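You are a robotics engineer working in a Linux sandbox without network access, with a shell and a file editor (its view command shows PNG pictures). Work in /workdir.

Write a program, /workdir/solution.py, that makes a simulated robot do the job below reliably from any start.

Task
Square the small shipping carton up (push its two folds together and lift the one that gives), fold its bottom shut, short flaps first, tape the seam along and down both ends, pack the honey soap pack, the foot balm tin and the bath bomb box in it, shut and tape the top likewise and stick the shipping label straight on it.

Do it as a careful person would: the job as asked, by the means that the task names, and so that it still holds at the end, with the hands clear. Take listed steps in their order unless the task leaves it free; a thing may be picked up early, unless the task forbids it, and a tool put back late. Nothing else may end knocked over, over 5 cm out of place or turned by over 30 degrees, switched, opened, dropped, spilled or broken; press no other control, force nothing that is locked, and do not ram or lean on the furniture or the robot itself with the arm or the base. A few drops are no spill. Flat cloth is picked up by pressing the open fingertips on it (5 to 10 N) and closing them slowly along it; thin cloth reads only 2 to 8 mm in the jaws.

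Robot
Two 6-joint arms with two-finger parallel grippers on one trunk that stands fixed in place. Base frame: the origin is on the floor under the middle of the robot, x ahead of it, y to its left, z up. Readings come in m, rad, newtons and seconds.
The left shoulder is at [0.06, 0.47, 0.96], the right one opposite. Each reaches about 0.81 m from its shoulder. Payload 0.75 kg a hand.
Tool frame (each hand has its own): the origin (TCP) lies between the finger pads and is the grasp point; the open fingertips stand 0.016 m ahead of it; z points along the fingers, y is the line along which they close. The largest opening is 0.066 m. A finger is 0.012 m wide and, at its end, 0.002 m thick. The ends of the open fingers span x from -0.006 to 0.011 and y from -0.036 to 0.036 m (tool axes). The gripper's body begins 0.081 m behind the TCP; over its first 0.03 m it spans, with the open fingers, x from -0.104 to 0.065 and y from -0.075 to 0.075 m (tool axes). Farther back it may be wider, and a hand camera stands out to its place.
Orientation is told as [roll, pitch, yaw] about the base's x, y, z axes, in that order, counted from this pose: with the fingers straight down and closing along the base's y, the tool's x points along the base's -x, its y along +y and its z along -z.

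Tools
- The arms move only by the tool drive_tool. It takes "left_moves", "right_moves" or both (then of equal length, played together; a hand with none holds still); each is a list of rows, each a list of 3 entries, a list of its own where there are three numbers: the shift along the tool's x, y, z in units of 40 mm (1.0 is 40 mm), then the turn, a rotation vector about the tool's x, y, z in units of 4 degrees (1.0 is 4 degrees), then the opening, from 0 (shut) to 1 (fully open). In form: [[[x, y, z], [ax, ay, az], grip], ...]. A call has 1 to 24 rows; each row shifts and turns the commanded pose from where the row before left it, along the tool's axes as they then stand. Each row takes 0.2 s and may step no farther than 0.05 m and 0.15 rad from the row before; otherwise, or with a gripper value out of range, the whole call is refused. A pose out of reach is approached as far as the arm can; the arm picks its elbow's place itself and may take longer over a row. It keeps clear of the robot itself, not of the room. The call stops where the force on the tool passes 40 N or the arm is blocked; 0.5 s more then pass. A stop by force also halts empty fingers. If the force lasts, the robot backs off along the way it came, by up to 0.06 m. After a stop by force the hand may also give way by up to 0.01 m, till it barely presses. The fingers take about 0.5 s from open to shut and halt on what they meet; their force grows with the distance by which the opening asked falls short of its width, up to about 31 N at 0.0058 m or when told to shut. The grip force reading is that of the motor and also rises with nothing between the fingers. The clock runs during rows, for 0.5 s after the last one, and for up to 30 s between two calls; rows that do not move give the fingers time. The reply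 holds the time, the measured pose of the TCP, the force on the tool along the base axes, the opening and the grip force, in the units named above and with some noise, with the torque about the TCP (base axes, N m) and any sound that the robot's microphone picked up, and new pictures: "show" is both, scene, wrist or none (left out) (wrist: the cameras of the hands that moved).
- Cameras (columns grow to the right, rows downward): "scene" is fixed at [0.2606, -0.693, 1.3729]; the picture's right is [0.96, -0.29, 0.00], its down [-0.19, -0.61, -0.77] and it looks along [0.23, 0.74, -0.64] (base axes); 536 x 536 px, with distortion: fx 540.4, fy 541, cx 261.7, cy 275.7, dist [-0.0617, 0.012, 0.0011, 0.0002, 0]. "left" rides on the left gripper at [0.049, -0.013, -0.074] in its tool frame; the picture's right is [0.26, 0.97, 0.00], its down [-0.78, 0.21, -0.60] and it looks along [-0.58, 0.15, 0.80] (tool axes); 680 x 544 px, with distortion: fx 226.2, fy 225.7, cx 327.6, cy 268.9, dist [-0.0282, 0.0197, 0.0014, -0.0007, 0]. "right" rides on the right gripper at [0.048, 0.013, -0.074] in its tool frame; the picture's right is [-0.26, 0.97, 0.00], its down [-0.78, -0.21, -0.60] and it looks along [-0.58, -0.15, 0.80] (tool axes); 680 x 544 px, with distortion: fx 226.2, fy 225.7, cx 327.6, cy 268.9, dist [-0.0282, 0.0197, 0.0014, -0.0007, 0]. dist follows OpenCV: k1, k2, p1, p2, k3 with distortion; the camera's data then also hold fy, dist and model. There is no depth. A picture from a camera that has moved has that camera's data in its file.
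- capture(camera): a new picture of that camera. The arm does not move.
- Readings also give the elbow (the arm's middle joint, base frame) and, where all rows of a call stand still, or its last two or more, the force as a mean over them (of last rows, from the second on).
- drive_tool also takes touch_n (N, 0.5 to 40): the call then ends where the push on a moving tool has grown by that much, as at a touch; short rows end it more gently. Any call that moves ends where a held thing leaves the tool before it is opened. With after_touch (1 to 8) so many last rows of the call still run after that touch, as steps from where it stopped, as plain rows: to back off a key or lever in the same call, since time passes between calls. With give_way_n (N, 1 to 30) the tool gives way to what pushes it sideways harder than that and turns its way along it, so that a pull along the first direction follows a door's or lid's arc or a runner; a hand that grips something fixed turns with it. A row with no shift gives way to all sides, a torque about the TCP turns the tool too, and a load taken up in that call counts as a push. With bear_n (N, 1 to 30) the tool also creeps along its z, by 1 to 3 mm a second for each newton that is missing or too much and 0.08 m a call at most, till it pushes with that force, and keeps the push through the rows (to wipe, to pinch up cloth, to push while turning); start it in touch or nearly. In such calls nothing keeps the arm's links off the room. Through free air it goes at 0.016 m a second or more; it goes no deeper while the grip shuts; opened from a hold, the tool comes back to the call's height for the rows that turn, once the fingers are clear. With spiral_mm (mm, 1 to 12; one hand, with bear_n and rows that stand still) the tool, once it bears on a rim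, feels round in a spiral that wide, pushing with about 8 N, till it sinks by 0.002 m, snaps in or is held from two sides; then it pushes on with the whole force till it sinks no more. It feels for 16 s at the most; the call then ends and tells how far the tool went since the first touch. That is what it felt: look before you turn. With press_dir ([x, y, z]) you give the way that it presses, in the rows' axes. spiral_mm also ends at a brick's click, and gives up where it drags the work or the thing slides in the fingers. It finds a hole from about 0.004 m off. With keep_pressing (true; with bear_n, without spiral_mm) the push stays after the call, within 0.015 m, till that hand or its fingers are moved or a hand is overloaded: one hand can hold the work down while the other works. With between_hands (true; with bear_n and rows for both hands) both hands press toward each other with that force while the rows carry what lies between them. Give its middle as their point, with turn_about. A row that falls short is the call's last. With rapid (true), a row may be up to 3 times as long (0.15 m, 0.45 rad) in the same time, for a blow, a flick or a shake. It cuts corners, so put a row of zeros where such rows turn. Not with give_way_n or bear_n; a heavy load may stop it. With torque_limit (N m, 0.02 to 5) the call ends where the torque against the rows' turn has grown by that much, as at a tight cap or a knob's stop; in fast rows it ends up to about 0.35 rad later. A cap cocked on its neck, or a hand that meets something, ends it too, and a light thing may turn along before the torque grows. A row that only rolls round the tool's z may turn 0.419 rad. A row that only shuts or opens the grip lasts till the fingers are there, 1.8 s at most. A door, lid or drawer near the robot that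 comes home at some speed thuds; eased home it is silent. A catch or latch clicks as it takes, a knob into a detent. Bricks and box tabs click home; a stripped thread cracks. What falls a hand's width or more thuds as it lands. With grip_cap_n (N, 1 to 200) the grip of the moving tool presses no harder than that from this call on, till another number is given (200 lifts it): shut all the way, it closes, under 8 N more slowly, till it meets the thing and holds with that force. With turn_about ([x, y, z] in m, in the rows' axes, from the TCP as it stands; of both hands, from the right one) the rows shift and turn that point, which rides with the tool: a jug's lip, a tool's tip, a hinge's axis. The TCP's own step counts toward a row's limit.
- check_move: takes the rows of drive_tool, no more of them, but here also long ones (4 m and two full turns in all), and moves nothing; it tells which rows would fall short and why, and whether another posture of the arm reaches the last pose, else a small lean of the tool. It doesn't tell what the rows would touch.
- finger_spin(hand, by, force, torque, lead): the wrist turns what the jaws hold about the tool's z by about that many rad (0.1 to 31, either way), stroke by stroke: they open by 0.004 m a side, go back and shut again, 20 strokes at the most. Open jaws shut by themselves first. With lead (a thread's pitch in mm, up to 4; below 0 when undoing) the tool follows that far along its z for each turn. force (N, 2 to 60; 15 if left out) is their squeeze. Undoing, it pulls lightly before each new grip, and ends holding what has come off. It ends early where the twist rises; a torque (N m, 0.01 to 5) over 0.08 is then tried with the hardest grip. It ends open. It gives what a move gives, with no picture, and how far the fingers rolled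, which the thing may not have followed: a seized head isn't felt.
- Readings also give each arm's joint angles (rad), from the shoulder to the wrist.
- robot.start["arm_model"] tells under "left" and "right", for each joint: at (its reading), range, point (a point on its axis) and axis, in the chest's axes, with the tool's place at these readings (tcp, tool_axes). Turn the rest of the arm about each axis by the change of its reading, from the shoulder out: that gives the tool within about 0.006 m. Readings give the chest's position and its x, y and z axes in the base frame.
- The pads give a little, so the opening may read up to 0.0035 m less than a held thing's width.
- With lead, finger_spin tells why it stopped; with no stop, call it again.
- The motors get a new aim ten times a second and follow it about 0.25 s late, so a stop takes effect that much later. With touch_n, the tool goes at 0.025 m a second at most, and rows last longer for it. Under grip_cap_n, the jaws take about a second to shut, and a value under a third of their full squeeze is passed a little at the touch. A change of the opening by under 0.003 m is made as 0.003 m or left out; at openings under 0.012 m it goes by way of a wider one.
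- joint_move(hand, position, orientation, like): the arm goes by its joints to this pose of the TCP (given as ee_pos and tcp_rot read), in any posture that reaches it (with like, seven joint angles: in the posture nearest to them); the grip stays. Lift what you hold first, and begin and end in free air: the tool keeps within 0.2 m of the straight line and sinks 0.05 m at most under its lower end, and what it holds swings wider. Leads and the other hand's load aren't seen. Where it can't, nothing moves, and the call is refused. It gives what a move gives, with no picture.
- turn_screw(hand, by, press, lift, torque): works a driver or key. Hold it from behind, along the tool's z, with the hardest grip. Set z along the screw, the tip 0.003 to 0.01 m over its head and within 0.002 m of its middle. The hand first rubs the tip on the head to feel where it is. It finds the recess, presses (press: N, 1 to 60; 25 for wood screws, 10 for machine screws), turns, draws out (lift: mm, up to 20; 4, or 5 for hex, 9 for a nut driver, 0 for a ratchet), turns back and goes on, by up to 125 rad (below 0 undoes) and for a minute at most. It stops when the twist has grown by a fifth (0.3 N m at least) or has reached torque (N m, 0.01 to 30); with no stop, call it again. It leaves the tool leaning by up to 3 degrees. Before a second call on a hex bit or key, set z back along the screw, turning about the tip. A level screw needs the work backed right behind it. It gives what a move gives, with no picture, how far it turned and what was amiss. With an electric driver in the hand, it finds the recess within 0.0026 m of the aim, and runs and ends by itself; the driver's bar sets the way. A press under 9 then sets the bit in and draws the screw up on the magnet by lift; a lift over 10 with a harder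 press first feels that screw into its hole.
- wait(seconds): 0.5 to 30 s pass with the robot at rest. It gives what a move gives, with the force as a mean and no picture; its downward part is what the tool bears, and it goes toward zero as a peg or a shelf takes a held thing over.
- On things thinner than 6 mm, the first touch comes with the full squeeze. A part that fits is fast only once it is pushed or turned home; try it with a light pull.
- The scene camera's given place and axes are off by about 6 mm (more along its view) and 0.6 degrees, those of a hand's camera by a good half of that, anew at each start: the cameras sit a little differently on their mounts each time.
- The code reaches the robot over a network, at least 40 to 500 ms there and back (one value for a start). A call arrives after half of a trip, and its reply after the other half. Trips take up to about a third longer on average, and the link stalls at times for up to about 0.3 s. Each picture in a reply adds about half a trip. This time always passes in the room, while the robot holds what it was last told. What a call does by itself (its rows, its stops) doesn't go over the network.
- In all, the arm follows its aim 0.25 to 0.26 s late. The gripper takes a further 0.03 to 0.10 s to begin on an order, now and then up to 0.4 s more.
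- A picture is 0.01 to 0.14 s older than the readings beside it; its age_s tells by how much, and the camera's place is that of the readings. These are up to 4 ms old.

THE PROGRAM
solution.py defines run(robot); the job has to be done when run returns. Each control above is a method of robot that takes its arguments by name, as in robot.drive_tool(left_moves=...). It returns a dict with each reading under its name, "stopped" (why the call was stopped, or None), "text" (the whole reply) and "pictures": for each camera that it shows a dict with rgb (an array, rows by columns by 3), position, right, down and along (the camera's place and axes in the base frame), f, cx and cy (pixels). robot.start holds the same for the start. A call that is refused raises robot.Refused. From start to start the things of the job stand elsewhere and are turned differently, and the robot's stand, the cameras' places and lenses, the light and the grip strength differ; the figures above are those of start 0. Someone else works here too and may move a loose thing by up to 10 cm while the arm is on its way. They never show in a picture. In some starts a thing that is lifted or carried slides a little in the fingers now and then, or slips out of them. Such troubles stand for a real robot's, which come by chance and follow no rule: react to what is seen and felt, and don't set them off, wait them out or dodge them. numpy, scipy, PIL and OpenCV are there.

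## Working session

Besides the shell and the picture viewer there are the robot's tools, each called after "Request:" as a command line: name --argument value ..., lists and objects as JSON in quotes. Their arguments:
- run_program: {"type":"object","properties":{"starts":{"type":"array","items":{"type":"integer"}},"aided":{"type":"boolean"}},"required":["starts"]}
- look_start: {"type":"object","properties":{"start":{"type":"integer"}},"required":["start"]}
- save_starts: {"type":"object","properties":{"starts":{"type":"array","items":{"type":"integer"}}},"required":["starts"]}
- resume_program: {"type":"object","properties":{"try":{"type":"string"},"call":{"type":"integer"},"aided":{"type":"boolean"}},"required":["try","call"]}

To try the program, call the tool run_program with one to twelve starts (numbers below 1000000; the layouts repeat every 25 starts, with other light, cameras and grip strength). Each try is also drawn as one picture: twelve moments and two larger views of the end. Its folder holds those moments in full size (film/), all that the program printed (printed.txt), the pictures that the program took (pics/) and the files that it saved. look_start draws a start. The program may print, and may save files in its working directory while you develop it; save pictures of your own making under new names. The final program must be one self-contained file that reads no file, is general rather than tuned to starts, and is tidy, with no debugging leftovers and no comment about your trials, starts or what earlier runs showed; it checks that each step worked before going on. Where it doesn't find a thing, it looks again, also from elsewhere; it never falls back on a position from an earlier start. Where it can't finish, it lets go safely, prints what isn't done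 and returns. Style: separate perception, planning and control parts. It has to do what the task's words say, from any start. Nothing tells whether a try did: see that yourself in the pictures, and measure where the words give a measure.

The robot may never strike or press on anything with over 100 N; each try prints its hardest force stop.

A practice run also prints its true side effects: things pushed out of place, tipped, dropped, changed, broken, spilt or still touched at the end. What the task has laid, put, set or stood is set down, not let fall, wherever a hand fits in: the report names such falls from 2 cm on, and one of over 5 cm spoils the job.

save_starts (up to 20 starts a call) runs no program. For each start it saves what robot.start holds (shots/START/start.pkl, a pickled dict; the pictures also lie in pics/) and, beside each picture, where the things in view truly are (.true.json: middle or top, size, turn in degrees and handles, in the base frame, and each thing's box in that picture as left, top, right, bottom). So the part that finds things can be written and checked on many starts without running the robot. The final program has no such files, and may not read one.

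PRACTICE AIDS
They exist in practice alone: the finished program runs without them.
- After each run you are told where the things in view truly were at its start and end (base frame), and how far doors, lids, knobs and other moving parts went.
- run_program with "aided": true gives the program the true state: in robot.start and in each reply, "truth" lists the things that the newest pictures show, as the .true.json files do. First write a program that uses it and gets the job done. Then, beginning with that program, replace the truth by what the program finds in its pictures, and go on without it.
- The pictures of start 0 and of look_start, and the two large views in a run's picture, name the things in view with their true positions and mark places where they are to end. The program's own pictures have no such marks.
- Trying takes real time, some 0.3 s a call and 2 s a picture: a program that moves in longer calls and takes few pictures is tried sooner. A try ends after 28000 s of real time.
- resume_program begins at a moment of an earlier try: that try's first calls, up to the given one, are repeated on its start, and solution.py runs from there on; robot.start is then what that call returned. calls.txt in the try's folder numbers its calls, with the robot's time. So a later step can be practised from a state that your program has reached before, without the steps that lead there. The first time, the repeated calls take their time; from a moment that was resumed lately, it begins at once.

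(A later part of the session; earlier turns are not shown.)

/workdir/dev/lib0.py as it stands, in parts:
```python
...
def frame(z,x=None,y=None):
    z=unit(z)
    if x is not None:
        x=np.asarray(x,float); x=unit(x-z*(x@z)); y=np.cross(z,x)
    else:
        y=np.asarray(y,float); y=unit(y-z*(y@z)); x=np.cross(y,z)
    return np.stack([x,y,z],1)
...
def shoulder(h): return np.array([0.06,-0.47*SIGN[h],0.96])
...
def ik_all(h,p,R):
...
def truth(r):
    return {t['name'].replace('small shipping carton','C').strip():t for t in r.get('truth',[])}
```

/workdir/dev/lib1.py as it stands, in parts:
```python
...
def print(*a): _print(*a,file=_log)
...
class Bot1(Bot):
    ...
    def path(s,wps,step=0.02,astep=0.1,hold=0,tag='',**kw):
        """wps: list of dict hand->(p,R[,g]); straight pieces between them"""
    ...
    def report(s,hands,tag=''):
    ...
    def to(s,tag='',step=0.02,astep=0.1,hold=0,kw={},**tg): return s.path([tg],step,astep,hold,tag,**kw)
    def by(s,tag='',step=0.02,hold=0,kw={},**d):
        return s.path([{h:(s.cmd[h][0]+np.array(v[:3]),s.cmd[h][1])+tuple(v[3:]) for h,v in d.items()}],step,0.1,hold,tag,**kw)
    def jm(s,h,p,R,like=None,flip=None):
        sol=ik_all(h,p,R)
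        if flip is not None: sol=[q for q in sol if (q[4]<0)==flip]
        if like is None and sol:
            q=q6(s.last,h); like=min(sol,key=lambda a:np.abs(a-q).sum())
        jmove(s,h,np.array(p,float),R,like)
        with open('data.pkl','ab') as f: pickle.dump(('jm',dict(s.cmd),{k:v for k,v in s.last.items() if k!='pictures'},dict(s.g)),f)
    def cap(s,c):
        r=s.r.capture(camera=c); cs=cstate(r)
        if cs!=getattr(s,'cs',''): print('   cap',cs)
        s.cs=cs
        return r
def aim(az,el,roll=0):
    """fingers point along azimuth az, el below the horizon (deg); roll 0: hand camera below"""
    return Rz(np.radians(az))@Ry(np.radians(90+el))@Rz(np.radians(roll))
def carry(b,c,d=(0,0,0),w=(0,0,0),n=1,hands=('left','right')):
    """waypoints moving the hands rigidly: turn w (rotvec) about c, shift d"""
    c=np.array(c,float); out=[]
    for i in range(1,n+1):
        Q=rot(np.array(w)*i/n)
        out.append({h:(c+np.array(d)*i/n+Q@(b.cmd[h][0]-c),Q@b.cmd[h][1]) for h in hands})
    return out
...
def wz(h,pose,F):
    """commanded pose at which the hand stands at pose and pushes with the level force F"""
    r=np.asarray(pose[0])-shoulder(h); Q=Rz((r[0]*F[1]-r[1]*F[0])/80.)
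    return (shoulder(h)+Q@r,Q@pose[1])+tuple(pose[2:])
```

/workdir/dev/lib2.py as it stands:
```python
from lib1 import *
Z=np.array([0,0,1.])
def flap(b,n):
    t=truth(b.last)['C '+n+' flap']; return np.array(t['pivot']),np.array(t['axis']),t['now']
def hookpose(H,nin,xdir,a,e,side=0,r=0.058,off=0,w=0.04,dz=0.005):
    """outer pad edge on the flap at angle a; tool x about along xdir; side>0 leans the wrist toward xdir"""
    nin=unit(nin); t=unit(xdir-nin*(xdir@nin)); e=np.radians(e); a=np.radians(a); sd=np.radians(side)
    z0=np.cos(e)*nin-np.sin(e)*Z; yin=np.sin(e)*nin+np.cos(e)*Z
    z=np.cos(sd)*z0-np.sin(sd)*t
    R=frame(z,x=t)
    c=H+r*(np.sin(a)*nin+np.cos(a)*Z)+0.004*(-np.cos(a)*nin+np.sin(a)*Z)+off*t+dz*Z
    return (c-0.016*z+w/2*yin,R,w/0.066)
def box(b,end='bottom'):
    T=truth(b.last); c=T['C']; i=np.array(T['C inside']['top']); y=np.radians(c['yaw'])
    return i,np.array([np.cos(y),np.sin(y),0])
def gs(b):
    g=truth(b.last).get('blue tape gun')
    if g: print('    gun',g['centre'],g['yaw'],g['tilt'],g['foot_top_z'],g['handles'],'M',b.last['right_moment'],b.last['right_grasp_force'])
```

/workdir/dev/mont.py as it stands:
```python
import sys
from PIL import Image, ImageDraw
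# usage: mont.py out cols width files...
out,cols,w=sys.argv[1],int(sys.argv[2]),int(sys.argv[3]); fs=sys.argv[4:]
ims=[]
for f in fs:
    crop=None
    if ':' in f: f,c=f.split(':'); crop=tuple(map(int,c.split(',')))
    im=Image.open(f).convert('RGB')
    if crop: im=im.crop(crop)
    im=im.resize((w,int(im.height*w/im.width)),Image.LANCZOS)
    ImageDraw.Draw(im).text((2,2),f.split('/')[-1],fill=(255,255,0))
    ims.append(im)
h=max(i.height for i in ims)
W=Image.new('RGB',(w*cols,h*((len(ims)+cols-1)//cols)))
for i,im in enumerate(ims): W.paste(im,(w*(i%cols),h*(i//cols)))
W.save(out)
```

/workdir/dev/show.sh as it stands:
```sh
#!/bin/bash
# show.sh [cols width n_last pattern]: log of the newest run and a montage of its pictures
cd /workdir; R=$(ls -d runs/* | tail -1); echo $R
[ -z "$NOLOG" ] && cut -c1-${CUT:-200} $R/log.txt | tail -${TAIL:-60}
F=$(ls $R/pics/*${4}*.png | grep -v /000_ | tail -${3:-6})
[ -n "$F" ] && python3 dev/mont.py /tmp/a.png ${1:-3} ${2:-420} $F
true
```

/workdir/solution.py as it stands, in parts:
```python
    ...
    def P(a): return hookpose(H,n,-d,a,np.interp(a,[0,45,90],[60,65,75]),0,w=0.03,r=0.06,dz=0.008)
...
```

View /tmp/a.png

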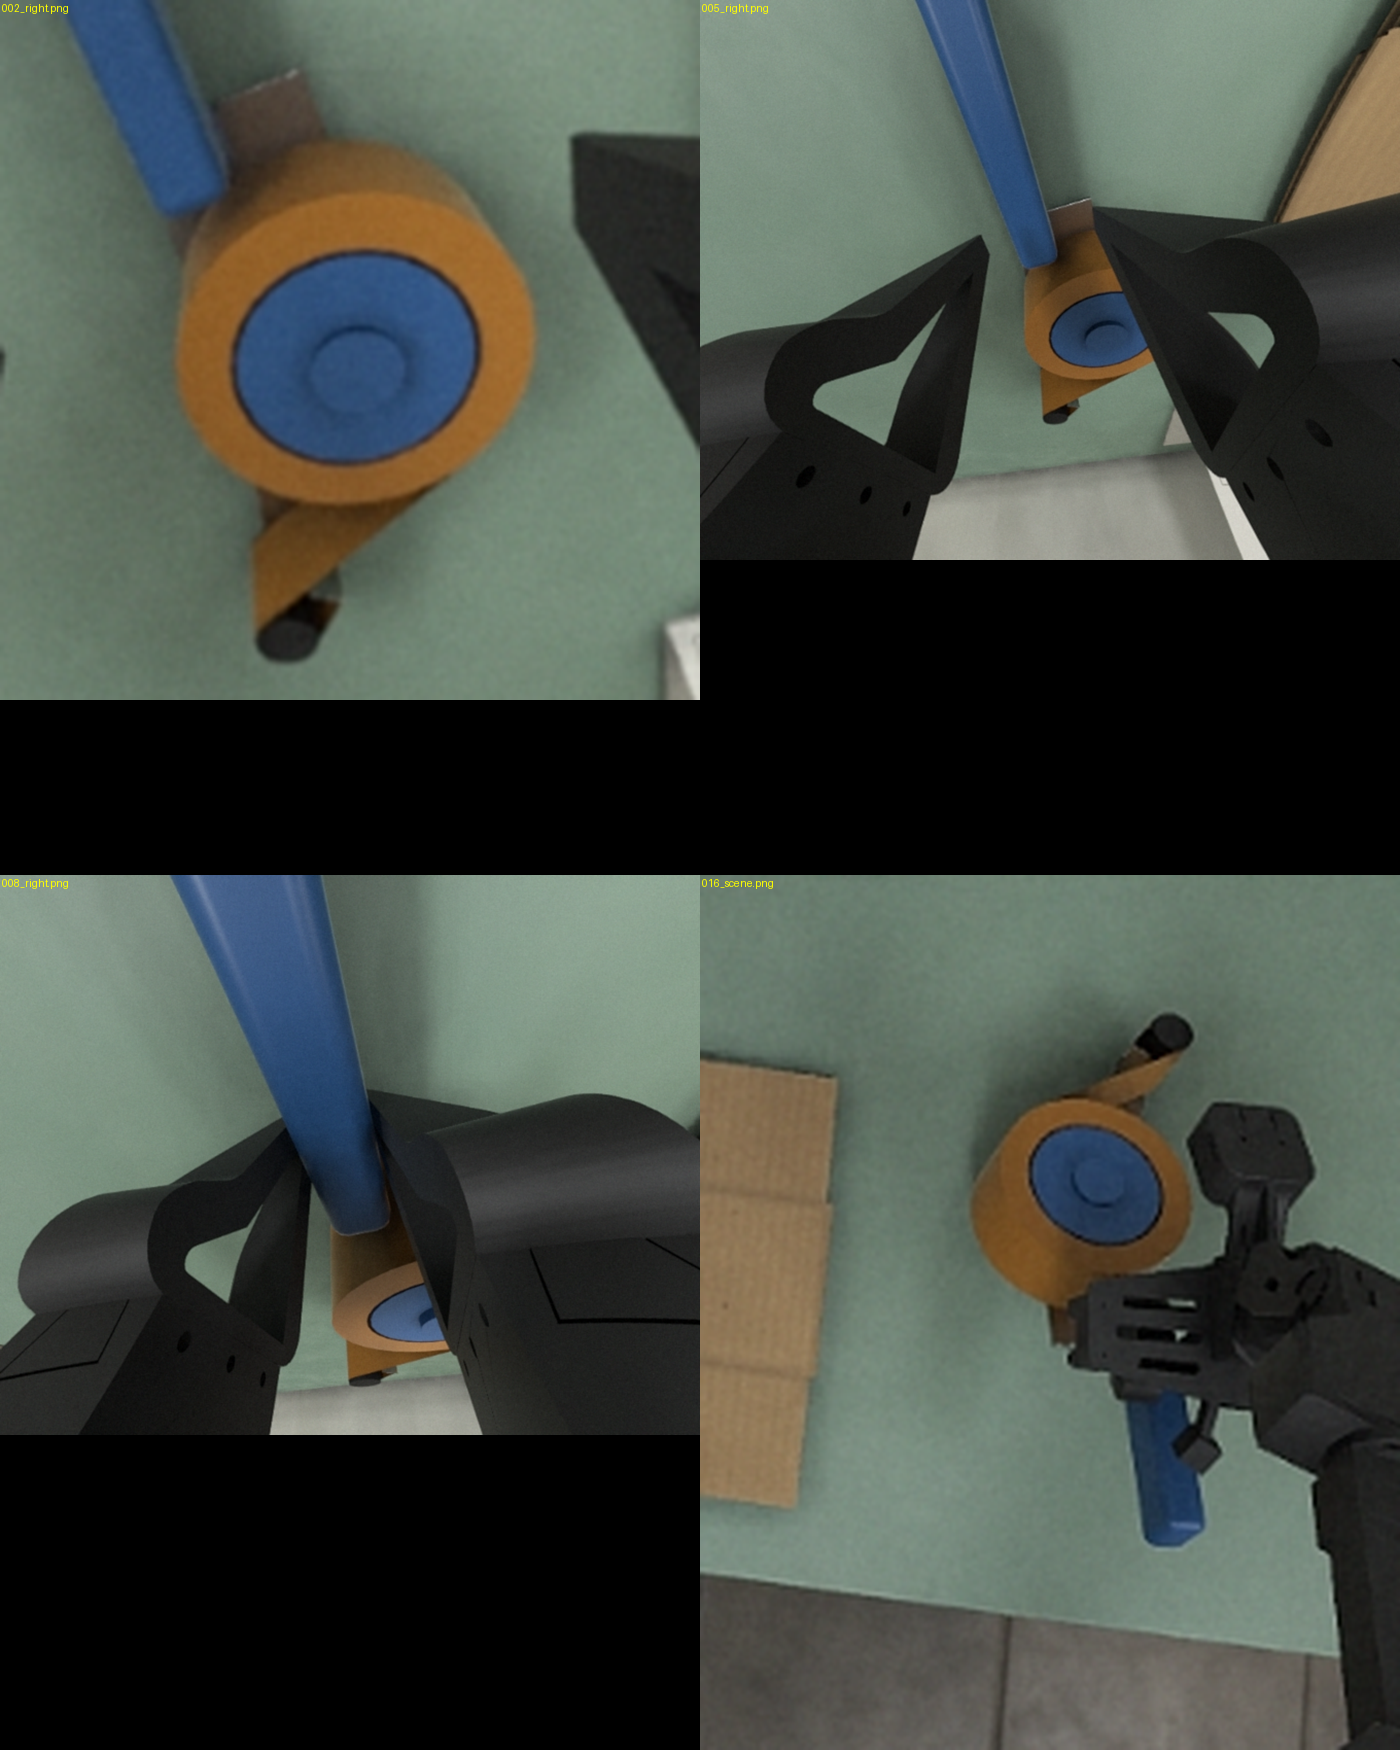

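```bash
cd /workdir; cat >> dev/lib2.py <<'EOF'
def azv(a): a=np.radians(a); return np.array([np.cos(a),np.sin(a),0])
def gunpose(roller,t,lean,beta=50,ur=0.197):
    """right hand pose for the roller centre at roller, travel t, handle leaning forward by lean"""
    n=np.cross(t,Z); l=np.radians(lean); be=np.radians(beta)
    u=-(np.cos(l)*Z+np.sin(l)*t); v=-np.cos(l)*t+np.sin(l)*Z
    R=frame(np.cos(be)*u+np.sin(be)*n,x=-u)
    return (roller-ur*u+0.033*v,R)
def forkpose(H,nin,a,e=55,r=0.055,w=0.066,xs=None,dz=0.0):
    """inner fingertip on the flap at angle a"""
    e=np.radians(e); a=np.radians(a)
    z=np.cos(e)*nin-np.sin(e)*Z; yin=np.sin(e)*nin+np.cos(e)*Z
    R=frame(z,x=xs)
    c=H+r*(np.sin(a)*nin+np.cos(a)*Z)+0.005*(-np.cos(a)*nin+np.sin(a)*Z)+dz*Z
    return (c-0.016*z-w/2*yin,R,w/0.066)
EOF
cat > /tmp/reach.py <<'EOF'
import sys,os; os.chdir('/tmp'); sys.path.insert(0,'/workdir/dev')
from lib2 import *
import builtins; P=builtins.print
def dist(h,pose): return np.linalg.norm(pose[0]-0.2*pose[1][:,2]-shoulder(h))
for top in (0.92,0.845):
  for psi in (180,165,150,135):
    for c in ((0.39,-0.08),(0.39,-0.03),(0.43,-0.08),(0.43,-0.03),(0.43,0.02)):
        t=azv(psi); n=np.cross(t,Z); C=np.array([*c,top])
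        o=[]
        for s,dz,l in ((-0.126,-0.05,-45),(-0.126,-0.05,0),(-0.126,0,-30),(-0.114,0.012,10),(0,0.012,10),(0.114,0.012,45),(0.126,-0.05,60),(0.126,-0.05,90)):
            g=gunpose(C+s*t+dz*Z,t,l); sol=ik_all('right',*g)
            o.append('%.2f%s'%(dist('right',g),' ' if sol else '!'))
        f=forkpose(C+0.075*n,-n,90,xs=t); fr=forkpose(C-0.075*n,n,90,xs=t)
        vp=(C+0.07*t+0.05*Z,aim(0,90))
        P(top,psi,c,' '.join(o),'| fork %.2f %.2f vert %.2f'%(dist('left',f),dist('right',fr),dist('left',vp)))
EOF
python3 /tmp/reach.py
```

```text
0.92 180 (0.39, -0.08) 0.76! 0.59  0.73! 0.57  0.49  0.33  0.26  0.27  | fork 0.52 0.41 vert 0.64
0.92 180 (0.39, -0.03) 0.77! 0.61! 0.74! 0.59  0.51  0.36  0.31  0.32  | fork 0.48 0.44 vert 0.60
0.92 180 (0.43, -0.08) 0.79! 0.63! 0.76! 0.60  0.51  0.33  0.26  0.26  | fork 0.54 0.45 vert 0.66
0.92 180 (0.43, -0.03) 0.81! 0.65! 0.78! 0.62! 0.54  0.37  0.30  0.30  | fork 0.51 0.47 vert 0.62
0.92 180 (0.43, 0.02) 0.83! 0.67! 0.80! 0.64! 0.57  0.41  0.35  0.35  | fork 0.48 0.50 vert 0.58
0.92 165 (0.39, -0.08) 0.68! 0.54  0.66! 0.53  0.47  0.40  0.37  0.39  | fork 0.55 0.38 vert 0.63
0.92 165 (0.39, -0.03) 0.69! 0.56  0.67! 0.55  0.50  0.44  0.42  0.44  | fork 0.52 0.42 vert 0.59
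0.92 165 (0.43, -0.08) 0.72! 0.57  0.69! 0.56  0.49  0.40  0.36  0.38  | fork 0.58 0.41 vert 0.65
0.92 165 (0.43, -0.03) 0.73! 0.59  0.71! 0.58  0.52  0.44  0.41  0.43  | fork 0.55 0.44 vert 0.61
0.92 165 (0.43, 0.02) 0.75! 0.62! 0.72! 0.60  0.55  0.48  0.46  0.47  | fork 0.52 0.48 vert 0.57
0.92 150 (0.39, -0.08) 0.60  0.49  0.58  0.49  0.46  0.48  0.47  0.51  | fork 0.59 0.37 vert 0.62
0.92 150 (0.39, -0.03) 0.61  0.51  0.59  0.52  0.50  0.52  0.52  0.55  | fork 0.56 0.40 vert 0.58
0.92 150 (0.43, -0.08) 0.64! 0.52  0.62! 0.52  0.49  0.47  0.47  0.50  | fork 0.62 0.39 vert 0.64
0.92 150 (0.43, -0.03) 0.64! 0.54  0.63! 0.54  0.52  0.52  0.52  0.54  | fork 0.59 0.43 vert 0.60
0.92 150 (0.43, 0.02) 0.65! 0.56  0.64! 0.57  0.55  0.56  0.56  0.59! | fork 0.56 0.46 vert 0.56
0.92 135 (0.39, -0.08) 0.50  0.44  0.50  0.47  0.47  0.56  0.57  0.61! | fork 0.63 0.36 vert 0.61
0.92 135 (0.39, -0.03) 0.51  0.46  0.51  0.49  0.50  0.60  0.62! 0.66! | fork 0.60 0.40 vert 0.57
0.92 135 (0.43, -0.08) 0.54  0.47  0.54  0.49  0.49  0.56  0.57  0.61! | fork 0.66 0.39 vert 0.63
0.92 135 (0.43, -0.03) 0.55  0.49  0.55  0.52  0.52  0.60  0.62! 0.66! | fork 0.63 0.42 vert 0.59
0.92 135 (0.43, 0.02) 0.55  0.52  0.56  0.54  0.55  0.65! 0.67! 0.71! | fork 0.60 0.46 vert 0.55
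0.845 180 (0.39, -0.08) 0.75! 0.57  0.71! 0.53  0.45  0.28  0.25  0.30  | fork 0.50 0.40 vert 0.62
0.845 180 (0.39, -0.03) 0.77! 0.59  0.72! 0.56  0.48  0.32  0.29  0.34  | fork 0.47 0.43 vert 0.58
0.845 180 (0.43, -0.08) 0.79! 0.60  0.74! 0.56  0.48  0.28  0.24  0.28  | fork 0.53 0.43 vert 0.64
0.845 180 (0.43, -0.03) 0.80! 0.62! 0.76! 0.59  0.50  0.33  0.29  0.33  | fork 0.50 0.46 vert 0.60
0.845 180 (0.43, 0.02) 0.82! 0.65! 0.78! 0.61! 0.53  0.37  0.34  0.37  | fork 0.47 0.49 vert 0.56
0.845 165 (0.39, -0.08) 0.67! 0.51  0.64! 0.49  0.43  0.36  0.36  0.41  | fork 0.54 0.37 vert 0.61
0.845 165 (0.39, -0.03) 0.69! 0.53  0.65! 0.51  0.46  0.40  0.40  0.45  | fork 0.50 0.40 vert 0.57
0.845 165 (0.43, -0.08) 0.71! 0.55  0.67! 0.52  0.45  0.36  0.35  0.40  | fork 0.57 0.40 vert 0.63
0.845 165 (0.43, -0.03) 0.72! 0.57  0.69! 0.54  0.48  0.40  0.40  0.44  | fork 0.53 0.43 vert 0.58
0.845 165 (0.43, 0.02) 0.74! 0.59  0.70! 0.57  0.52  0.45  0.45  0.49  | fork 0.51 0.46 vert 0.54
0.845 150 (0.39, -0.08) 0.59  0.46  0.56  0.45  0.42  0.44  0.46  0.52  | fork 0.58 0.35 vert 0.60
0.845 150 (0.39, -0.03) 0.60  0.48  0.57  0.48  0.45  0.49  0.51  0.57! | fork 0.55 0.38 vert 0.55
0.845 150 (0.43, -0.08) 0.63! 0.49  0.60  0.48  0.44  0.44  0.46  0.51  | fork 0.61 0.38 vert 0.62
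0.845 150 (0.43, -0.03) 0.63! 0.51  0.61! 0.51  0.48  0.49  0.51  0.56  | fork 0.58 0.41 vert 0.57
0.845 150 (0.43, 0.02) 0.65! 0.54  0.62! 0.53  0.51  0.54  0.56  0.61! | fork 0.55 0.45 vert 0.53
0.845 135 (0.39, -0.08) 0.49  0.41  0.47  0.42  0.43  0.53  0.56  0.62! | fork 0.62 0.34 vert 0.59
0.845 135 (0.39, -0.03) 0.50  0.43  0.48  0.45  0.46  0.58  0.61! 0.67! | fork 0.59 0.38 vert 0.55
0.845 135 (0.43, -0.08) 0.53  0.44  0.51  0.45  0.45  0.53  0.56  0.62! | fork 0.65 0.37 vert 0.61
0.845 135 (0.43, -0.03) 0.54  0.46  0.52  0.48  0.48  0.58  0.61! 0.67! | fork 0.62 0.41 vert 0.57
0.845 135 (0.43, 0.02) 0.54  0.49  0.53  0.51  0.52  0.63! 0.66! 0.72! | fork 0.59 0.45 vert 0.53
```

```bash
cd /workdir; cat > solution.py <<'EOF'
import os,sys,time
sys.path.insert(0,'/workdir/dev')
from lib2 import *
def run(robot):
    b=Bot1(robot)
    b.last=robot.wait(seconds=30); b.report(('left',),'wait')
    b.by('up',left=[0,0.03,0.08],hold=1); b.by('away',left=[0,0.2,0.03],step=0.04)
    c,d=box(b); yaw=np.degrees(np.arctan2(d[1],d[0])); print(c,d)
    b.by('lift',right=[0,0,0.025],hold=1)
    b.path(carry(b,c,d=[0.39-c[0],-0.04-c[1],0],w=Z*np.radians(-25-yaw),n=5,hands=('right',)),tag='turn')
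    b.by('set',right=[0,0,-0.025],hold=1)
    c,d=box(b); n=np.cross(Z,d); hold=b.cmd['right']
    HB=flap(b,'back bottom')[0]; a0=flap(b,'back bottom')[2]
    def W(a):
        F=np.interp(a,[0,30,60,90],[0,2,3,0])
        return {'left':wz('left',forkpose(HB,-n,a,xs=-d),-F*n),'right':wz('right',hold,F*n)}
    p,R,g=W(a0-15)['left']; b.jm('left',p+0.03*n+0.02*Z,R)
    b.path([W(a0-15)],tag='pre',hold=1)
    lo=a0-15
    for a in (70,90):
        b.path([W(t) for t in np.linspace(lo,a,int((a-lo)/5)+1)[1:]],tag='fold%d'%a,hold=1); lo=a
    b.by('press',left=[0,0,-0.015],hold=1); b.cap('scene')
    b.by('open',right=[0,0,0,0.5],hold=2); b.by('up',right=[0,0,0.06]); b.by('away',right=list(-0.1*n+0.02*Z),step=0.04)
    c,d=box(b); n=np.cross(Z,d)
    HF=flap(b,'front bottom')[0]; hl=b.cmd['left']
    def W(a):
        F=np.interp(a,[-10,0,15,30,80],[0,2,7,7,0])
        return {'right':wz('right',forkpose(HF,n,a,e=np.interp(a,[0,90],[35,55]),r=np.interp(a,[30,90],[0.062,0.052]),xs=-d,dz=0.005),F*n),'left':wz('left',hl,-F*n)}
    t=W(-25)['right']; b.jm('right',t[0]+[0,0,0.02],t[1])
    b.path([W(-15)],tag='pre',hold=1)
    lo=-15
    for a in (20,30,45,60,90):
        b.path([W(t) for t in np.linspace(lo,a,int((a-lo)/5)+1)[1:]],tag='fold%d'%a,hold=1); lo=a
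    b.by('press',right=[0,0,-0.012],hold=1); b.cap('scene')
EOF
```

```text
(no output)
```

Request:
resume_program --try "runs/038_start2" --call 122 --aided true

```text
start 2: the program ran to its end; ended at 298 s after 24 calls; force stops 0; side effects: gift carton is still touched; gift carton back is still touched; gift carton back bottom is still touched; gift carton front bottom is still touched; picture: runs/041_start2/film.png
truly, at the start (base frame, m): small shipping carton middle [0.445, -0.145, 0.742], turned -90.0 degrees; honey soap pack middle [0.461, 0.181, 0.754], turned 15.0 degrees; small shipping carton inside top [0.4, -0.145, 0.818], turned -90.0 degrees; foot balm tin middle [0.426, 0.086, 0.756], turned -16.0 degrees; bath bomb box middle [0.329, 0.103, 0.761], turned 121.0 degrees; shipping label middle [0.585, 0.125, 0.815], turned -90.0 degrees; small shipping carton left bottom flap middle [0.36, -0.11, 0.748], turned to 0.0 degrees (shut 90.0, open 0.0); small shipping carton front bottom flap middle [0.356, -0.145, 0.742], turned to 0.0 degrees (shut 90.0, open 0.0); small shipping carton back bottom flap middle [0.356, -0.295, 0.751], turned to 0.0 degrees (shut 90.0, open 0.0); small shipping carton left wall middle [0.445, -0.11, 0.748], turned to 2.0 degrees (shut 90.0, open 0.0); small shipping carton back wall middle [0.445, -0.295, 0.751], turned to 178.0 degrees (shut 90.0, open 0.0); label feeder middle [0.611, 0.125, 0.777], turned -90.0 degrees; small shipping carton left top flap middle [0.53, -0.11, 0.748], turned to 0.0 degrees (shut 90.0, open 0.0); small shipping carton front top flap middle [0.534, -0.145, 0.742], turned to 0.0 degrees (shut 90.0, open 0.0); small shipping carton back top flap middle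 [0.534, -0.295, 0.751], turned to 0.0 degrees (shut 90.0, open 0.0)
truly, at the end (base frame, m): small shipping carton middle [0.359, -0.112, 0.866], turned -25.0 degrees; honey soap pack middle [0.461, 0.181, 0.754], turned 15.0 degrees; small shipping carton inside top [0.391, -0.043, 0.911], turned -25.0 degrees; foot balm tin middle [0.424, 0.104, 0.756], turned -15.0 degrees; bath bomb box middle [0.329, 0.109, 0.761], turned 119.0 degrees; shipping label middle [0.585, 0.125, 0.815], turned -90.0 degrees; small shipping carton front bottom flap middle [0.375, -0.078, 0.92], turned to 85.0 degrees (shut 90.0, open 0.0); small shipping carton back bottom flap middle [0.41, -0.009, 0.917], turned to 90.3 degrees (shut 90.0, open 0.0); small shipping carton back wall middle [0.426, 0.026, 0.866], turned to 91.0 degrees (shut 90.0, open 0.0); small shipping carton right bottom flap middle [0.459, -0.074, 0.913], turned to 90.0 degrees (shut 90.0, open 0.0); small shipping carton left bottom flap middle [0.325, -0.012, 0.909], turned to 96.6 degrees (shut 90.0, open 0.0); small shipping carton left wall middle [0.291, 0.004, 0.866], turned to 89.0 degrees (shut 90.0, open 0.0); small shipping carton right wall middle [0.494, -0.09, 0.866], turned to 89.0 degrees (shut 90.0, open 0.0); small shipping carton front top flap middle [0.359, -0.111, 0.778], turned to 1.6 degrees (shut 90.0, open 0.0); label feeder middle [0.611, 0.125, 0.777], turned -90.0 degrees
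truly, parts that move: small shipping carton left bottom flap turns from 90 (shut) to 0 (open) degrees: 0 at the start, 0 to 96.7 on the way, 96.6 at the end; small shipping carton front bottom flap turns from 90 (shut) to 0 (open) degrees: 0 at the start, -1.8 to 85 on the way, 85 at the end; small shipping carton back bottom flap turns from 90 (shut) to 0 (open) degrees: 0 at the start, 0 to 90.4 on the way, 90.3 at the end; small shipping carton left wall turns from 90 (shut) to 0 (open) degrees: 2 at the start, 2 to 91.8 on the way, 89 at the end; small shipping carton back wall turns from 90 (shut) to 0 (open) degrees: 178 at the start, 88.2 to 178 on the way, 91 at the end; small shipping carton left top flap turns from 90 (shut) to 0 (open) degrees: 0 at the start, 0 to 0 on the way, 0 at the end; small shipping carton front top flap turns from 90 (shut) to 0 (open) degrees: 0 at the start, 0 to 3.3 on the way, 1.6 at the end; small shipping carton back top flap turns from 90 (shut) to 0 (open) degrees: 0 at the start, -2.1 to 3.2 on the way, -0.5 at the end
```

```bash
cd /workdir; dev/show.sh 2 600 2
```

```text
runs/041_start2
restored /workdir/runs/038_start2/data.pkl press
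[wait] t=261 L[ 0.382 -0.047  0.932] e[ 2. -1. 11.] F[ 1. -0. 10.] w66 a1
      C[0.391, -0.157, 0.866] y1.0 t90 Bb=90 Bt=3 bw=88 Fb=1 Ft=0 Lb=97 lw=92 Rb=90 rw=92
[up] t=263 L[ 0.378 -0.017  0.982] e[ -2.  -2. -19.] F[ 2. -3. -2.] w66 a2
      C[0.391, -0.156, 0.866] y0.0 t90 Bb=53 Bt=2 bw=88 Fb=0 Ft=0 Lb=97 lw=92 Rb=86 rw=92
[away] t=265 L[0.383 0.184 1.022] e[ 3. -1. -9.] F[ 2. -0. -0.] w66 a2
[ 0.391 -0.079  0.911] [1. 0. 0.]
[lift] t=266 R[ 0.448 -0.152  0.993] e[ -2.  -5. -17.] F[-1. -1. -2.] w2 a2
      C[0.387, -0.159, 0.882] y-1.0 t93 Bb=53 Bt=1 bw=88 Fb=-2 Ft=0 Lb=97 lw=92 Rb=86 rw=92
[turn] t=268 R[ 0.413 -0.131  0.999] e[ -2.  -4. -11.] F[-1. -2. -2.] w2 a2
      C[0.356, -0.115, 0.886] y-25.0 t94 Bb=53 Bt=1 bw=88 Fb=-2 Ft=0 Lb=97 lw=92 Rb=86 rw=92
[set] t=270 R[ 0.414 -0.129  0.98 ] e[-1. -3. -5.] F[ 1. -1.  2.] w2 a1
      C[0.36, -0.11, 0.867] y-25.0 t90 Bb=52 Bt=2 bw=88 Fb=1 Ft=0 Lb=97 lw=92 Rb=86 rw=92
J left t=271.9 None err mm [ -1.    3.5 -10.7] deg [ 0.8  1.1 -0.2] [0.627, 0.628, 0.0, 1.063, 0.613, 1.395, 0.086]
[pre] t=273 L[0.415 0.035 0.949] e[-2.  3. -9.] F[-3.  3. -1.] w66 a2 R[ 0.414 -0.129  0.979] e[ 1. -4. -6.] F[-0. -1.  3.] w3 a1
[fold70] t=276 L[0.412 0.02  0.93 ] e[ 3.  6. -4.] F[-1.  2.  1.] w66 a1 R[ 0.414 -0.129  0.979] e[ 1. -4. -6.] F[ 0. -2.  3.] w2 a1
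      C[0.36, -0.11, 0.866] y-25.0 t90 Bb=70 Bt=1 bw=89 Fb=1 Ft=0 Lb=97 lw=91 Rb=88 rw=91
[fold90] t=277 L[0.414 0.016 0.918] e[1. 2. 2.] F[-0.  1.  6.] w66 a0 R[ 0.414 -0.13   0.979] e[-1. -4. -6.] F[-2. -1.  2.] w2 a1
      C[0.359, -0.111, 0.866] y-25.0 t90 Bb=82 Bt=0 bw=90 Fb=1 Ft=1 Lb=97 lw=90 Rb=89 rw=90
[press] t=278 L[0.415 0.014 0.91 ] e[2. 0. 9.] F[-1.  5. 15.] w66 a1
      C[0.359, -0.112, 0.866] y-25.0 t90 Bb=90 Bt=-1 bw=91 Fb=2 Ft=2 Lb=97 lw=89 Rb=90 rw=89
[open] t=280 R[ 0.414 -0.13   0.978] e[-1. -3. -7.] F[-1. -1. -0.] w33 a1
      C[0.358, -0.113, 0.866] y-25.0 t90 Bb=90 Bt=-1 bw=91 Fb=1 Ft=3 Lb=97 lw=89 Rb=90 rw=89
[up] t=282 R[ 0.414 -0.13   1.029] e[ -1.  -3. -16.] F[-0. -1. -1.] w33 a2
[away] t=283 R[ 0.371 -0.215  1.056] e[-2.  2. -9.] F[1. 2. 0.] w33 a2
      C[0.358, -0.113, 0.866] y-25.0 t90 Bb=90 Bt=-2 bw=91 Fb=1 Ft=3 Lb=97 lw=89 Rb=90 rw=89
J right t=286.1 None err mm [-1.8  1.  -8.8] deg [-0.9  1.2  0.3] [0.649, -0.15, 0.0, 2.356, 1.424, 0.401, -0.14]
[pre] t=287 L[0.415 0.012 0.91 ] e[ 2. -2.  9.] F[-1.  2. 14.] w66 a1 R[ 0.335 -0.163  0.96 ] e[-1. -2. -3.] F[-0.  0.  0.] w66 a1
      C[0.358, -0.114, 0.866] y-25.0 t90 Bb=90 Bt=-2 bw=91 Fb=1 Ft=3 Lb=97 lw=89 Rb=90 rw=89
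[fold20] t=290 L[0.414 0.012 0.91 ] e[22. 13.  9.] F[ 4.  5. 14.] w66 a3 R[ 0.347 -0.132  0.959] e[-0. -7. -8.] F[-3. -7.  1.] w66 a1
      C[0.358, -0.114, 0.866] y-25.0 t90 Bb=90 Bt=-2 bw=91 Fb=14 Ft=3 Lb=97 lw=89 Rb=90 rw=89
[fold30] t=291 L[0.414 0.012 0.91 ] e[22. 13.  9.] F[ 3.  6. 13.] w66 a3 R[ 0.352 -0.124  0.957] e[ 1. -8. -8.] F[-4. -7.  2.] w66 a1
      C[0.358, -0.114, 0.866] y-25.0 t90 Bb=90 Bt=-2 bw=91 Fb=24 Ft=3 Lb=97 lw=89 Rb=90 rw=89
[fold45] t=292 L[0.414 0.012 0.91 ] e[16.  9.  9.] F[ 0.  7. 12.] w66 a2 R[ 0.358 -0.113  0.952] e[ 1. -6. -4.] F[-3. -5.  4.] w66 a1
      C[0.358, -0.114, 0.866] y-25.0 t90 Bb=90 Bt=-2 bw=91 Fb=38 Ft=3 Lb=97 lw=89 Rb=90 rw=89
[fold60] t=294 L[0.414 0.012 0.91 ] e[9. 4. 9.] F[-1.  4. 12.] w66 a2 R[ 0.362 -0.104  0.944] e[ 1. -3. -0.] F[-2. -2.  5.] w66 a0
      C[0.358, -0.114, 0.866] y-25.0 t90 Bb=90 Bt=-2 bw=91 Fb=51 Ft=3 Lb=97 lw=89 Rb=90 rw=89
[fold90] t=296 L[0.414 0.013 0.91 ] e[ 1. -1.  9.] F[ 1.  0. 12.] w66 a1 R[ 0.366 -0.098  0.925] e[1. 0. 4.] F[-0.  0.  6.] w66 a1
      C[0.358, -0.114, 0.866] y-25.0 t90 Bb=90 Bt=-2 bw=91 Fb=75 Ft=3 Lb=97 lw=89 Rb=90 rw=89
[press] t=298 R[ 0.366 -0.097  0.916] e[2. 2. 7.] F[-1. -0.  9.] w66 a1
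      C[0.359, -0.112, 0.866] y-25.0 t90 Bb=90 Bt=-0 bw=91 Fb=84 Ft=2 Lb=97 lw=89 Rb=90 rw=89
```

```bash
cd /workdir; tail -3 runs/041_start2/calls.txt
cat > solution.py <<'EOF'
import os,sys,time
sys.path.insert(0,'/workdir/dev')
from lib2 import *
def run(robot):
    b=Bot1(robot)
    c,d=box(b); n=np.cross(Z,d); t=-d; top=flap(b,'back bottom')[0][2]; print(top)
    C=np.array([c[0],c[1],top])
    b.by('more',right=[0,0,-0.008],hold=1)
    b.by('up',left=list(0.03*n+0.08*Z),right=list(-0.03*n+0.08*Z),hold=1)
    b.to(right=([0.42,-0.553,0.95],aim(0,90),0.7),step=0.04) if 0 else b.jm('right',[0.42,-0.553,0.95],aim(0,90),flip=False)
    R=frame(-Z,x=t)
    def V(a,r=0.062):
        a=np.radians(a); return (C+0.07*t+(r*np.cos(a)+0.016+0.004)*Z,R,2*(0.077-r*np.sin(a))/0.066)
    p,_,g=V(48); b.jm('left',p+0.04*Z,R,flip=False); b.to('pre',left=(p+0.02*Z,R,g),hold=1)
    b.path([{'left':V(a)} for a in range(50,91,5)],tag='both',hold=1)
    b.by('press',left=[0,0,-0.01],hold=1); b.by('press',left=[0,0,-0.01],hold=1); b.cap('scene')
    T=truth(b.cap('right')); g=T['blue tape gun']; print(g)
    yaw=np.radians(g['yaw']); u=np.array([np.cos(yaw),np.sin(yaw),0]); v=np.array([-u[1],u[0],0])
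    o=np.array(g['centre'])+0.1415*u-0.0505*v
    R=aim(g['yaw'],90)
    p=o-0.195*u+0.033*v; p[2]=0.762
    b.to(right=(p+[0,0,0.06],R,0.7)); b.to(right=(p,R,0.7),step=0.01); b.to('grip',right=(p,R,0),hold=4)
    b.to('lift',right=(p+[0,0,0.24],R),step=0.012,hold=1); gs(b)
    b.to('yaw',right=([0.45,-0.45,1.08],aim(-90,90)),hold=1); gs(b)
    b.to('tilt',right=gunpose(C-0.17*t+0.0*Z,t,0),hold=1); gs(b)
    b.to('pre',right=gunpose(C-0.145*t-0.04*Z,t,-25),hold=1); gs(b); b.cap('scene'); b.cap('left')
EOF
```

```text
144 296.4 s drive_tool
145 297.6 s drive_tool
146 297.8 s capture
```

Request:
resume_program --try "runs/041_start2" --call 146 --aided true

```text
start 2: the program crashed; ended at 303 s after 4 calls; force stops 0; side effects: none; picture: runs/042_start2/film.png
truly, at the start (base frame, m): small shipping carton middle [0.445, -0.145, 0.742], turned -90.0 degrees; honey soap pack middle [0.461, 0.181, 0.754], turned 15.0 degrees; small shipping carton inside top [0.4, -0.145, 0.818], turned -90.0 degrees; foot balm tin middle [0.426, 0.086, 0.756], turned -16.0 degrees; bath bomb box middle [0.329, 0.103, 0.761], turned 121.0 degrees; shipping label middle [0.585, 0.125, 0.815], turned -90.0 degrees; small shipping carton left bottom flap middle [0.36, -0.11, 0.748], turned to 0.0 degrees (shut 90.0, open 0.0); small shipping carton front bottom flap middle [0.356, -0.145, 0.742], turned to 0.0 degrees (shut 90.0, open 0.0); small shipping carton back bottom flap middle [0.356, -0.295, 0.751], turned to 0.0 degrees (shut 90.0, open 0.0); small shipping carton left wall middle [0.445, -0.11, 0.748], turned to 2.0 degrees (shut 90.0, open 0.0); small shipping carton back wall middle [0.445, -0.295, 0.751], turned to 178.0 degrees (shut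 90.0, open 0.0); label feeder middle [0.611, 0.125, 0.777], turned -90.0 degrees; small shipping carton left top flap middle [0.53, -0.11, 0.748], turned to 0.0 degrees (shut 90.0, open 0.0); small shipping carton front top flap middle [0.534, -0.145, 0.742], turned to 0.0 degrees (shut 90.0, open 0.0); small shipping carton back top flap middle [0.534, -0.295, 0.751], turned to 0.0 degrees (shut 90.0, open 0.0)
truly, at the end (base frame, m): small shipping carton middle [0.359, -0.11, 0.866], turned -25.0 degrees; honey soap pack middle [0.461, 0.181, 0.754], turned 15.0 degrees; small shipping carton inside top [0.391, -0.04, 0.911], turned -25.0 degrees; foot balm tin middle [0.424, 0.104, 0.756], turned -15.0 degrees; bath bomb box middle [0.329, 0.11, 0.761], turned 118.0 degrees; shipping label middle [0.585, 0.125, 0.815], turned -90.0 degrees; small shipping carton back bottom flap middle [0.408, 0.004, 0.94], turned to 53.3 degrees (shut 90.0, open 0.0); small shipping carton back wall middle [0.42, 0.031, 0.866], turned to 88.7 degrees (shut 90.0, open 0.0); small shipping carton left bottom flap middle [0.323, -0.007, 0.909], turned to 96.6 degrees (shut 90.0, open 0.0); small shipping carton right bottom flap middle [0.456, -0.071, 0.915], turned to 87.9 degrees (shut 90.0, open 0.0); small shipping carton front bottom flap middle [0.371, -0.085, 0.944], turned to 46.2 degrees (shut 90.0, open 0.0); small shipping carton left wall middle [0.288, 0.008, 0.866], turned to 91.3 degrees (shut 90.0, open 0.0); small shipping carton right wall middle [0.491, -0.086, 0.866], turned to 91.3 degrees (shut 90.0, open 0.0); blue tape gun middle [0.479, -0.553, 0.769], turned 5.0 degrees; small shipping carton front top flap middle [0.359, -0.109, 0.778], turned to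 0.5 degrees (shut 90.0, open 0.0); label feeder middle [0.611, 0.125, 0.777], turned -90.0 degrees
truly, parts that move: small shipping carton left bottom flap turns from 90 (shut) to 0 (open) degrees: 0 at the start, 0 to 96.7 on the way, 96.6 at the end; small shipping carton front bottom flap turns from 90 (shut) to 0 (open) degrees: 0 at the start, -1.8 to 90.3 on the way, 46.2 at the end; small shipping carton back bottom flap turns from 90 (shut) to 0 (open) degrees: 0 at the start, 0 to 90.4 on the way, 53.3 at the end; small shipping carton left wall turns from 90 (shut) to 0 (open) degrees: 2 at the start, 2 to 91.8 on the way, 91.3 at the end; small shipping carton back wall turns from 90 (shut) to 0 (open) degrees: 178 at the start, 88.2 to 178 on the way, 88.7 at the end; small shipping carton left top flap turns from 90 (shut) to 0 (open) degrees: 0 at the start, 0 to 0 on the way, 0 at the end; small shipping carton front top flap turns from 90 (shut) to 0 (open) degrees: 0 at the start, 0 to 3.3 on the way, 0.5 at the end; small shipping carton back top flap turns from 90 (shut) to 0 (open) degrees: 0 at the start, -2.1 to 3.2 on the way, 1 at the end
Traceback (most recent call last):
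  File "solution.py", line 14, in run
    p,_,g=V(48); b.jm('left',p+0.04*Z,R,flip=False); b.to('pre',left=(p+0.02*Z,R,g),hold=1)
                 ~~~~^^^^^^^^^^^^^^^^^^^^^^^^^^^^^^
  File "/workdir/dev/lib1.py", line 90, in jm
    jmove(s,h,np.array(p,float),R,like)
    ~~~~~^^^^^^^^^^^^^^^^^^^^^^^^^^^^^^
  File "/workdir/dev/lib0.py", line 78, in jmove
    b.last=b.r.joint_move(hand=h,position=[float(x) for x in p],orientation=to_rpy(R),**kw)
           ~~~~~~~~~~~~~~^^^^^^^^^^^^^^^^^^^^^^^^^^^^^^^^^^^^^^^^^^^^^^^^^^^^^^^^^^^^^^^^^^
Refused: it found no way there; nothing moved
```

```bash
cd /workdir; dev/show.sh 2 600 4
```

```text
runs/042_start2
restored /workdir/runs/041_start2/data.pkl press
0.917
[more] t=299 R[ 0.367 -0.097  0.91 ] e[2. 2. 9.] F[-4. -5. 13.] w66 a1
      C[0.359, -0.112, 0.866] y-25.0 t90 Bb=90 Bt=0 bw=91 Fb=90 Ft=1 Lb=97 lw=89 Rb=90 rw=89
[up] t=301 L[0.42  0.041 0.953] e[ -5.   0. -28.] F[-1.  0. -2.] w66 a3 R[ 0.348 -0.128  0.964] e[ -4.  -2. -17.] F[-0.  1. -1.] w66 a2
      C[0.359, -0.11, 0.866] y-25.0 t90 Bb=53 Bt=1 bw=89 Fb=46 Ft=0 Lb=97 lw=91 Rb=88 rw=91
J right t=303.1 None err mm [-4.1  1.8 -6.8] deg [ 0.5  1.1 -0.2] [-0.227, 0.101, 0.0, 1.843, 0.003, 1.218, -0.225]
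```

View /tmp/a.png

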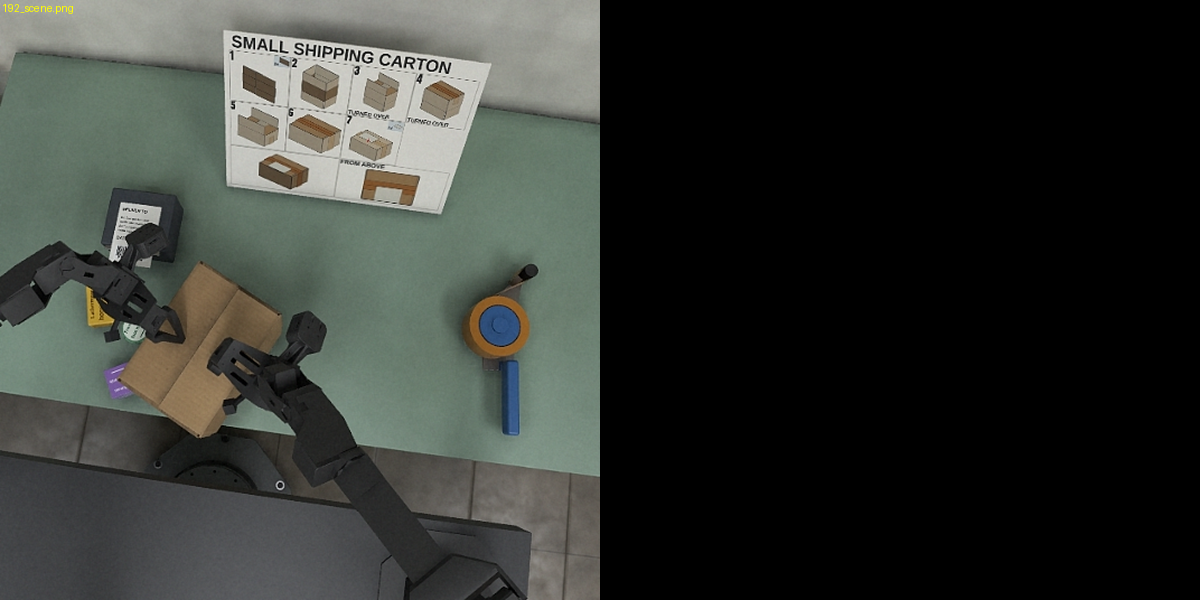

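```bash
cd /workdir; python3 - <<'EOF'
s=open('solution.py').read()
s=s.replace("""    R=frame(-Z,x=t)
    def V(a,r=0.062):
        a=np.radians(a);""","""    def V(a,r=0.062):
        R=frame(-Z-t*np.interp(a,[48,80],[0.3,0.0]),x=t)
        a=np.radians(a);""").replace("p,_,g=V(48); b.jm('left',p+0.04*Z,R,flip=False)","p,R,g=V(48); b.jm('left',p+0.035*Z,R,flip=False)")
s=s.replace("    b.to(right=([0.42,-0.553,0.95],aim(0,90),0.7),step=0.04) if 0 else b.jm","    b.jm")
open('solution.py','w').write(s)
EOF
```

```text
(no output)
```

Request:
resume_program --try "runs/041_start2" --call 146 --aided true

```text
start 2: the program ran to its end; ended at 336 s after 19 calls; force stops 0; side effects: gift carton back bottom is still touched; gift gun is still touched; picture: runs/043_start2/film.png
truly, at the start (base frame, m): small shipping carton middle [0.445, -0.145, 0.742], turned -90.0 degrees; honey soap pack middle [0.461, 0.181, 0.754], turned 15.0 degrees; small shipping carton inside top [0.4, -0.145, 0.818], turned -90.0 degrees; foot balm tin middle [0.426, 0.086, 0.756], turned -16.0 degrees; bath bomb box middle [0.329, 0.103, 0.761], turned 121.0 degrees; shipping label middle [0.585, 0.125, 0.815], turned -90.0 degrees; small shipping carton left bottom flap middle [0.36, -0.11, 0.748], turned to 0.0 degrees (shut 90.0, open 0.0); small shipping carton front bottom flap middle [0.356, -0.145, 0.742], turned to 0.0 degrees (shut 90.0, open 0.0); small shipping carton back bottom flap middle [0.356, -0.295, 0.751], turned to 0.0 degrees (shut 90.0, open 0.0); small shipping carton left wall middle [0.445, -0.11, 0.748], turned to 2.0 degrees (shut 90.0, open 0.0); small shipping carton back wall middle [0.445, -0.295, 0.751], turned to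 178.0 degrees (shut 90.0, open 0.0); label feeder middle [0.611, 0.125, 0.777], turned -90.0 degrees; small shipping carton left top flap middle [0.53, -0.11, 0.748], turned to 0.0 degrees (shut 90.0, open 0.0); small shipping carton front top flap middle [0.534, -0.145, 0.742], turned to 0.0 degrees (shut 90.0, open 0.0); small shipping carton back top flap middle [0.534, -0.295, 0.751], turned to 0.0 degrees (shut 90.0, open 0.0)
truly, at the end (base frame, m): small shipping carton middle [0.323, -0.12, 0.866], turned -16.0 degrees; honey soap pack middle [0.461, 0.181, 0.754], turned 15.0 degrees; small shipping carton inside top [0.345, -0.046, 0.911], turned -16.0 degrees; foot balm tin middle [0.424, 0.104, 0.756], turned -15.0 degrees; bath bomb box middle [0.329, 0.11, 0.761], turned 118.0 degrees; shipping label middle [0.585, 0.125, 0.815], turned -90.0 degrees; small shipping carton back bottom flap middle [0.356, -0.009, 0.917], turned to 90.3 degrees (shut 90.0, open 0.0); small shipping carton left bottom flap middle [0.274, -0.025, 0.909], turned to 96.4 degrees (shut 90.0, open 0.0); small shipping carton front bottom flap middle [0.331, -0.094, 0.944], turned to 45.8 degrees (shut 90.0, open 0.0); blue tape gun middle [0.61, -0.167, 0.963], turned 168.0 degrees; small shipping carton back wall middle [0.366, 0.028, 0.866], turned to 90.1 degrees (shut 90.0, open 0.0); small shipping carton right bottom flap middle [0.415, -0.067, 0.913], turned to 90.1 degrees (shut 90.0, open 0.0); small shipping carton left wall middle [0.237, -0.014, 0.866], turned to 89.9 degrees (shut 90.0, open 0.0); small shipping carton right wall middle [0.452, -0.078, 0.866], turned to 89.9 degrees (shut 90.0, open 0.0); small shipping carton front top flap middle [0.323,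 -0.118, 0.778], turned to 2.3 degrees (shut 90.0, open 0.0); small shipping carton right top flap middle [0.452, -0.078, 0.781], turned to -0.0 degrees (shut 90.0, open 0.0)
truly, parts that move: small shipping carton left bottom flap turns from 90 (shut) to 0 (open) degrees: 0 at the start, 0 to 96.6 on the way, 96.4 at the end; small shipping carton front bottom flap turns from 90 (shut) to 0 (open) degrees: 0 at the start, 0 to 90.3 on the way, 45.8 at the end; small shipping carton back bottom flap turns from 90 (shut) to 0 (open) degrees: 0 at the start, 0 to 90.3 on the way, 90.3 at the end; small shipping carton left wall turns from 90 (shut) to 0 (open) degrees: 2 at the start, 2 to 91.4 on the way, 89.9 at the end; small shipping carton back wall turns from 90 (shut) to 0 (open) degrees: 178 at the start, 88.6 to 178 on the way, 90.1 at the end; small shipping carton left top flap turns from 90 (shut) to 0 (open) degrees: 0 at the start, 0 to 0 on the way, 0 at the end; small shipping carton front top flap turns from 90 (shut) to 0 (open) degrees: 0 at the start, 0 to 2.3 on the way, 2.3 at the end; small shipping carton back top flap turns from 90 (shut) to 0 (open) degrees: 0 at the start, -0.5 to 1.9 on the way, -0.3 at the end
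```

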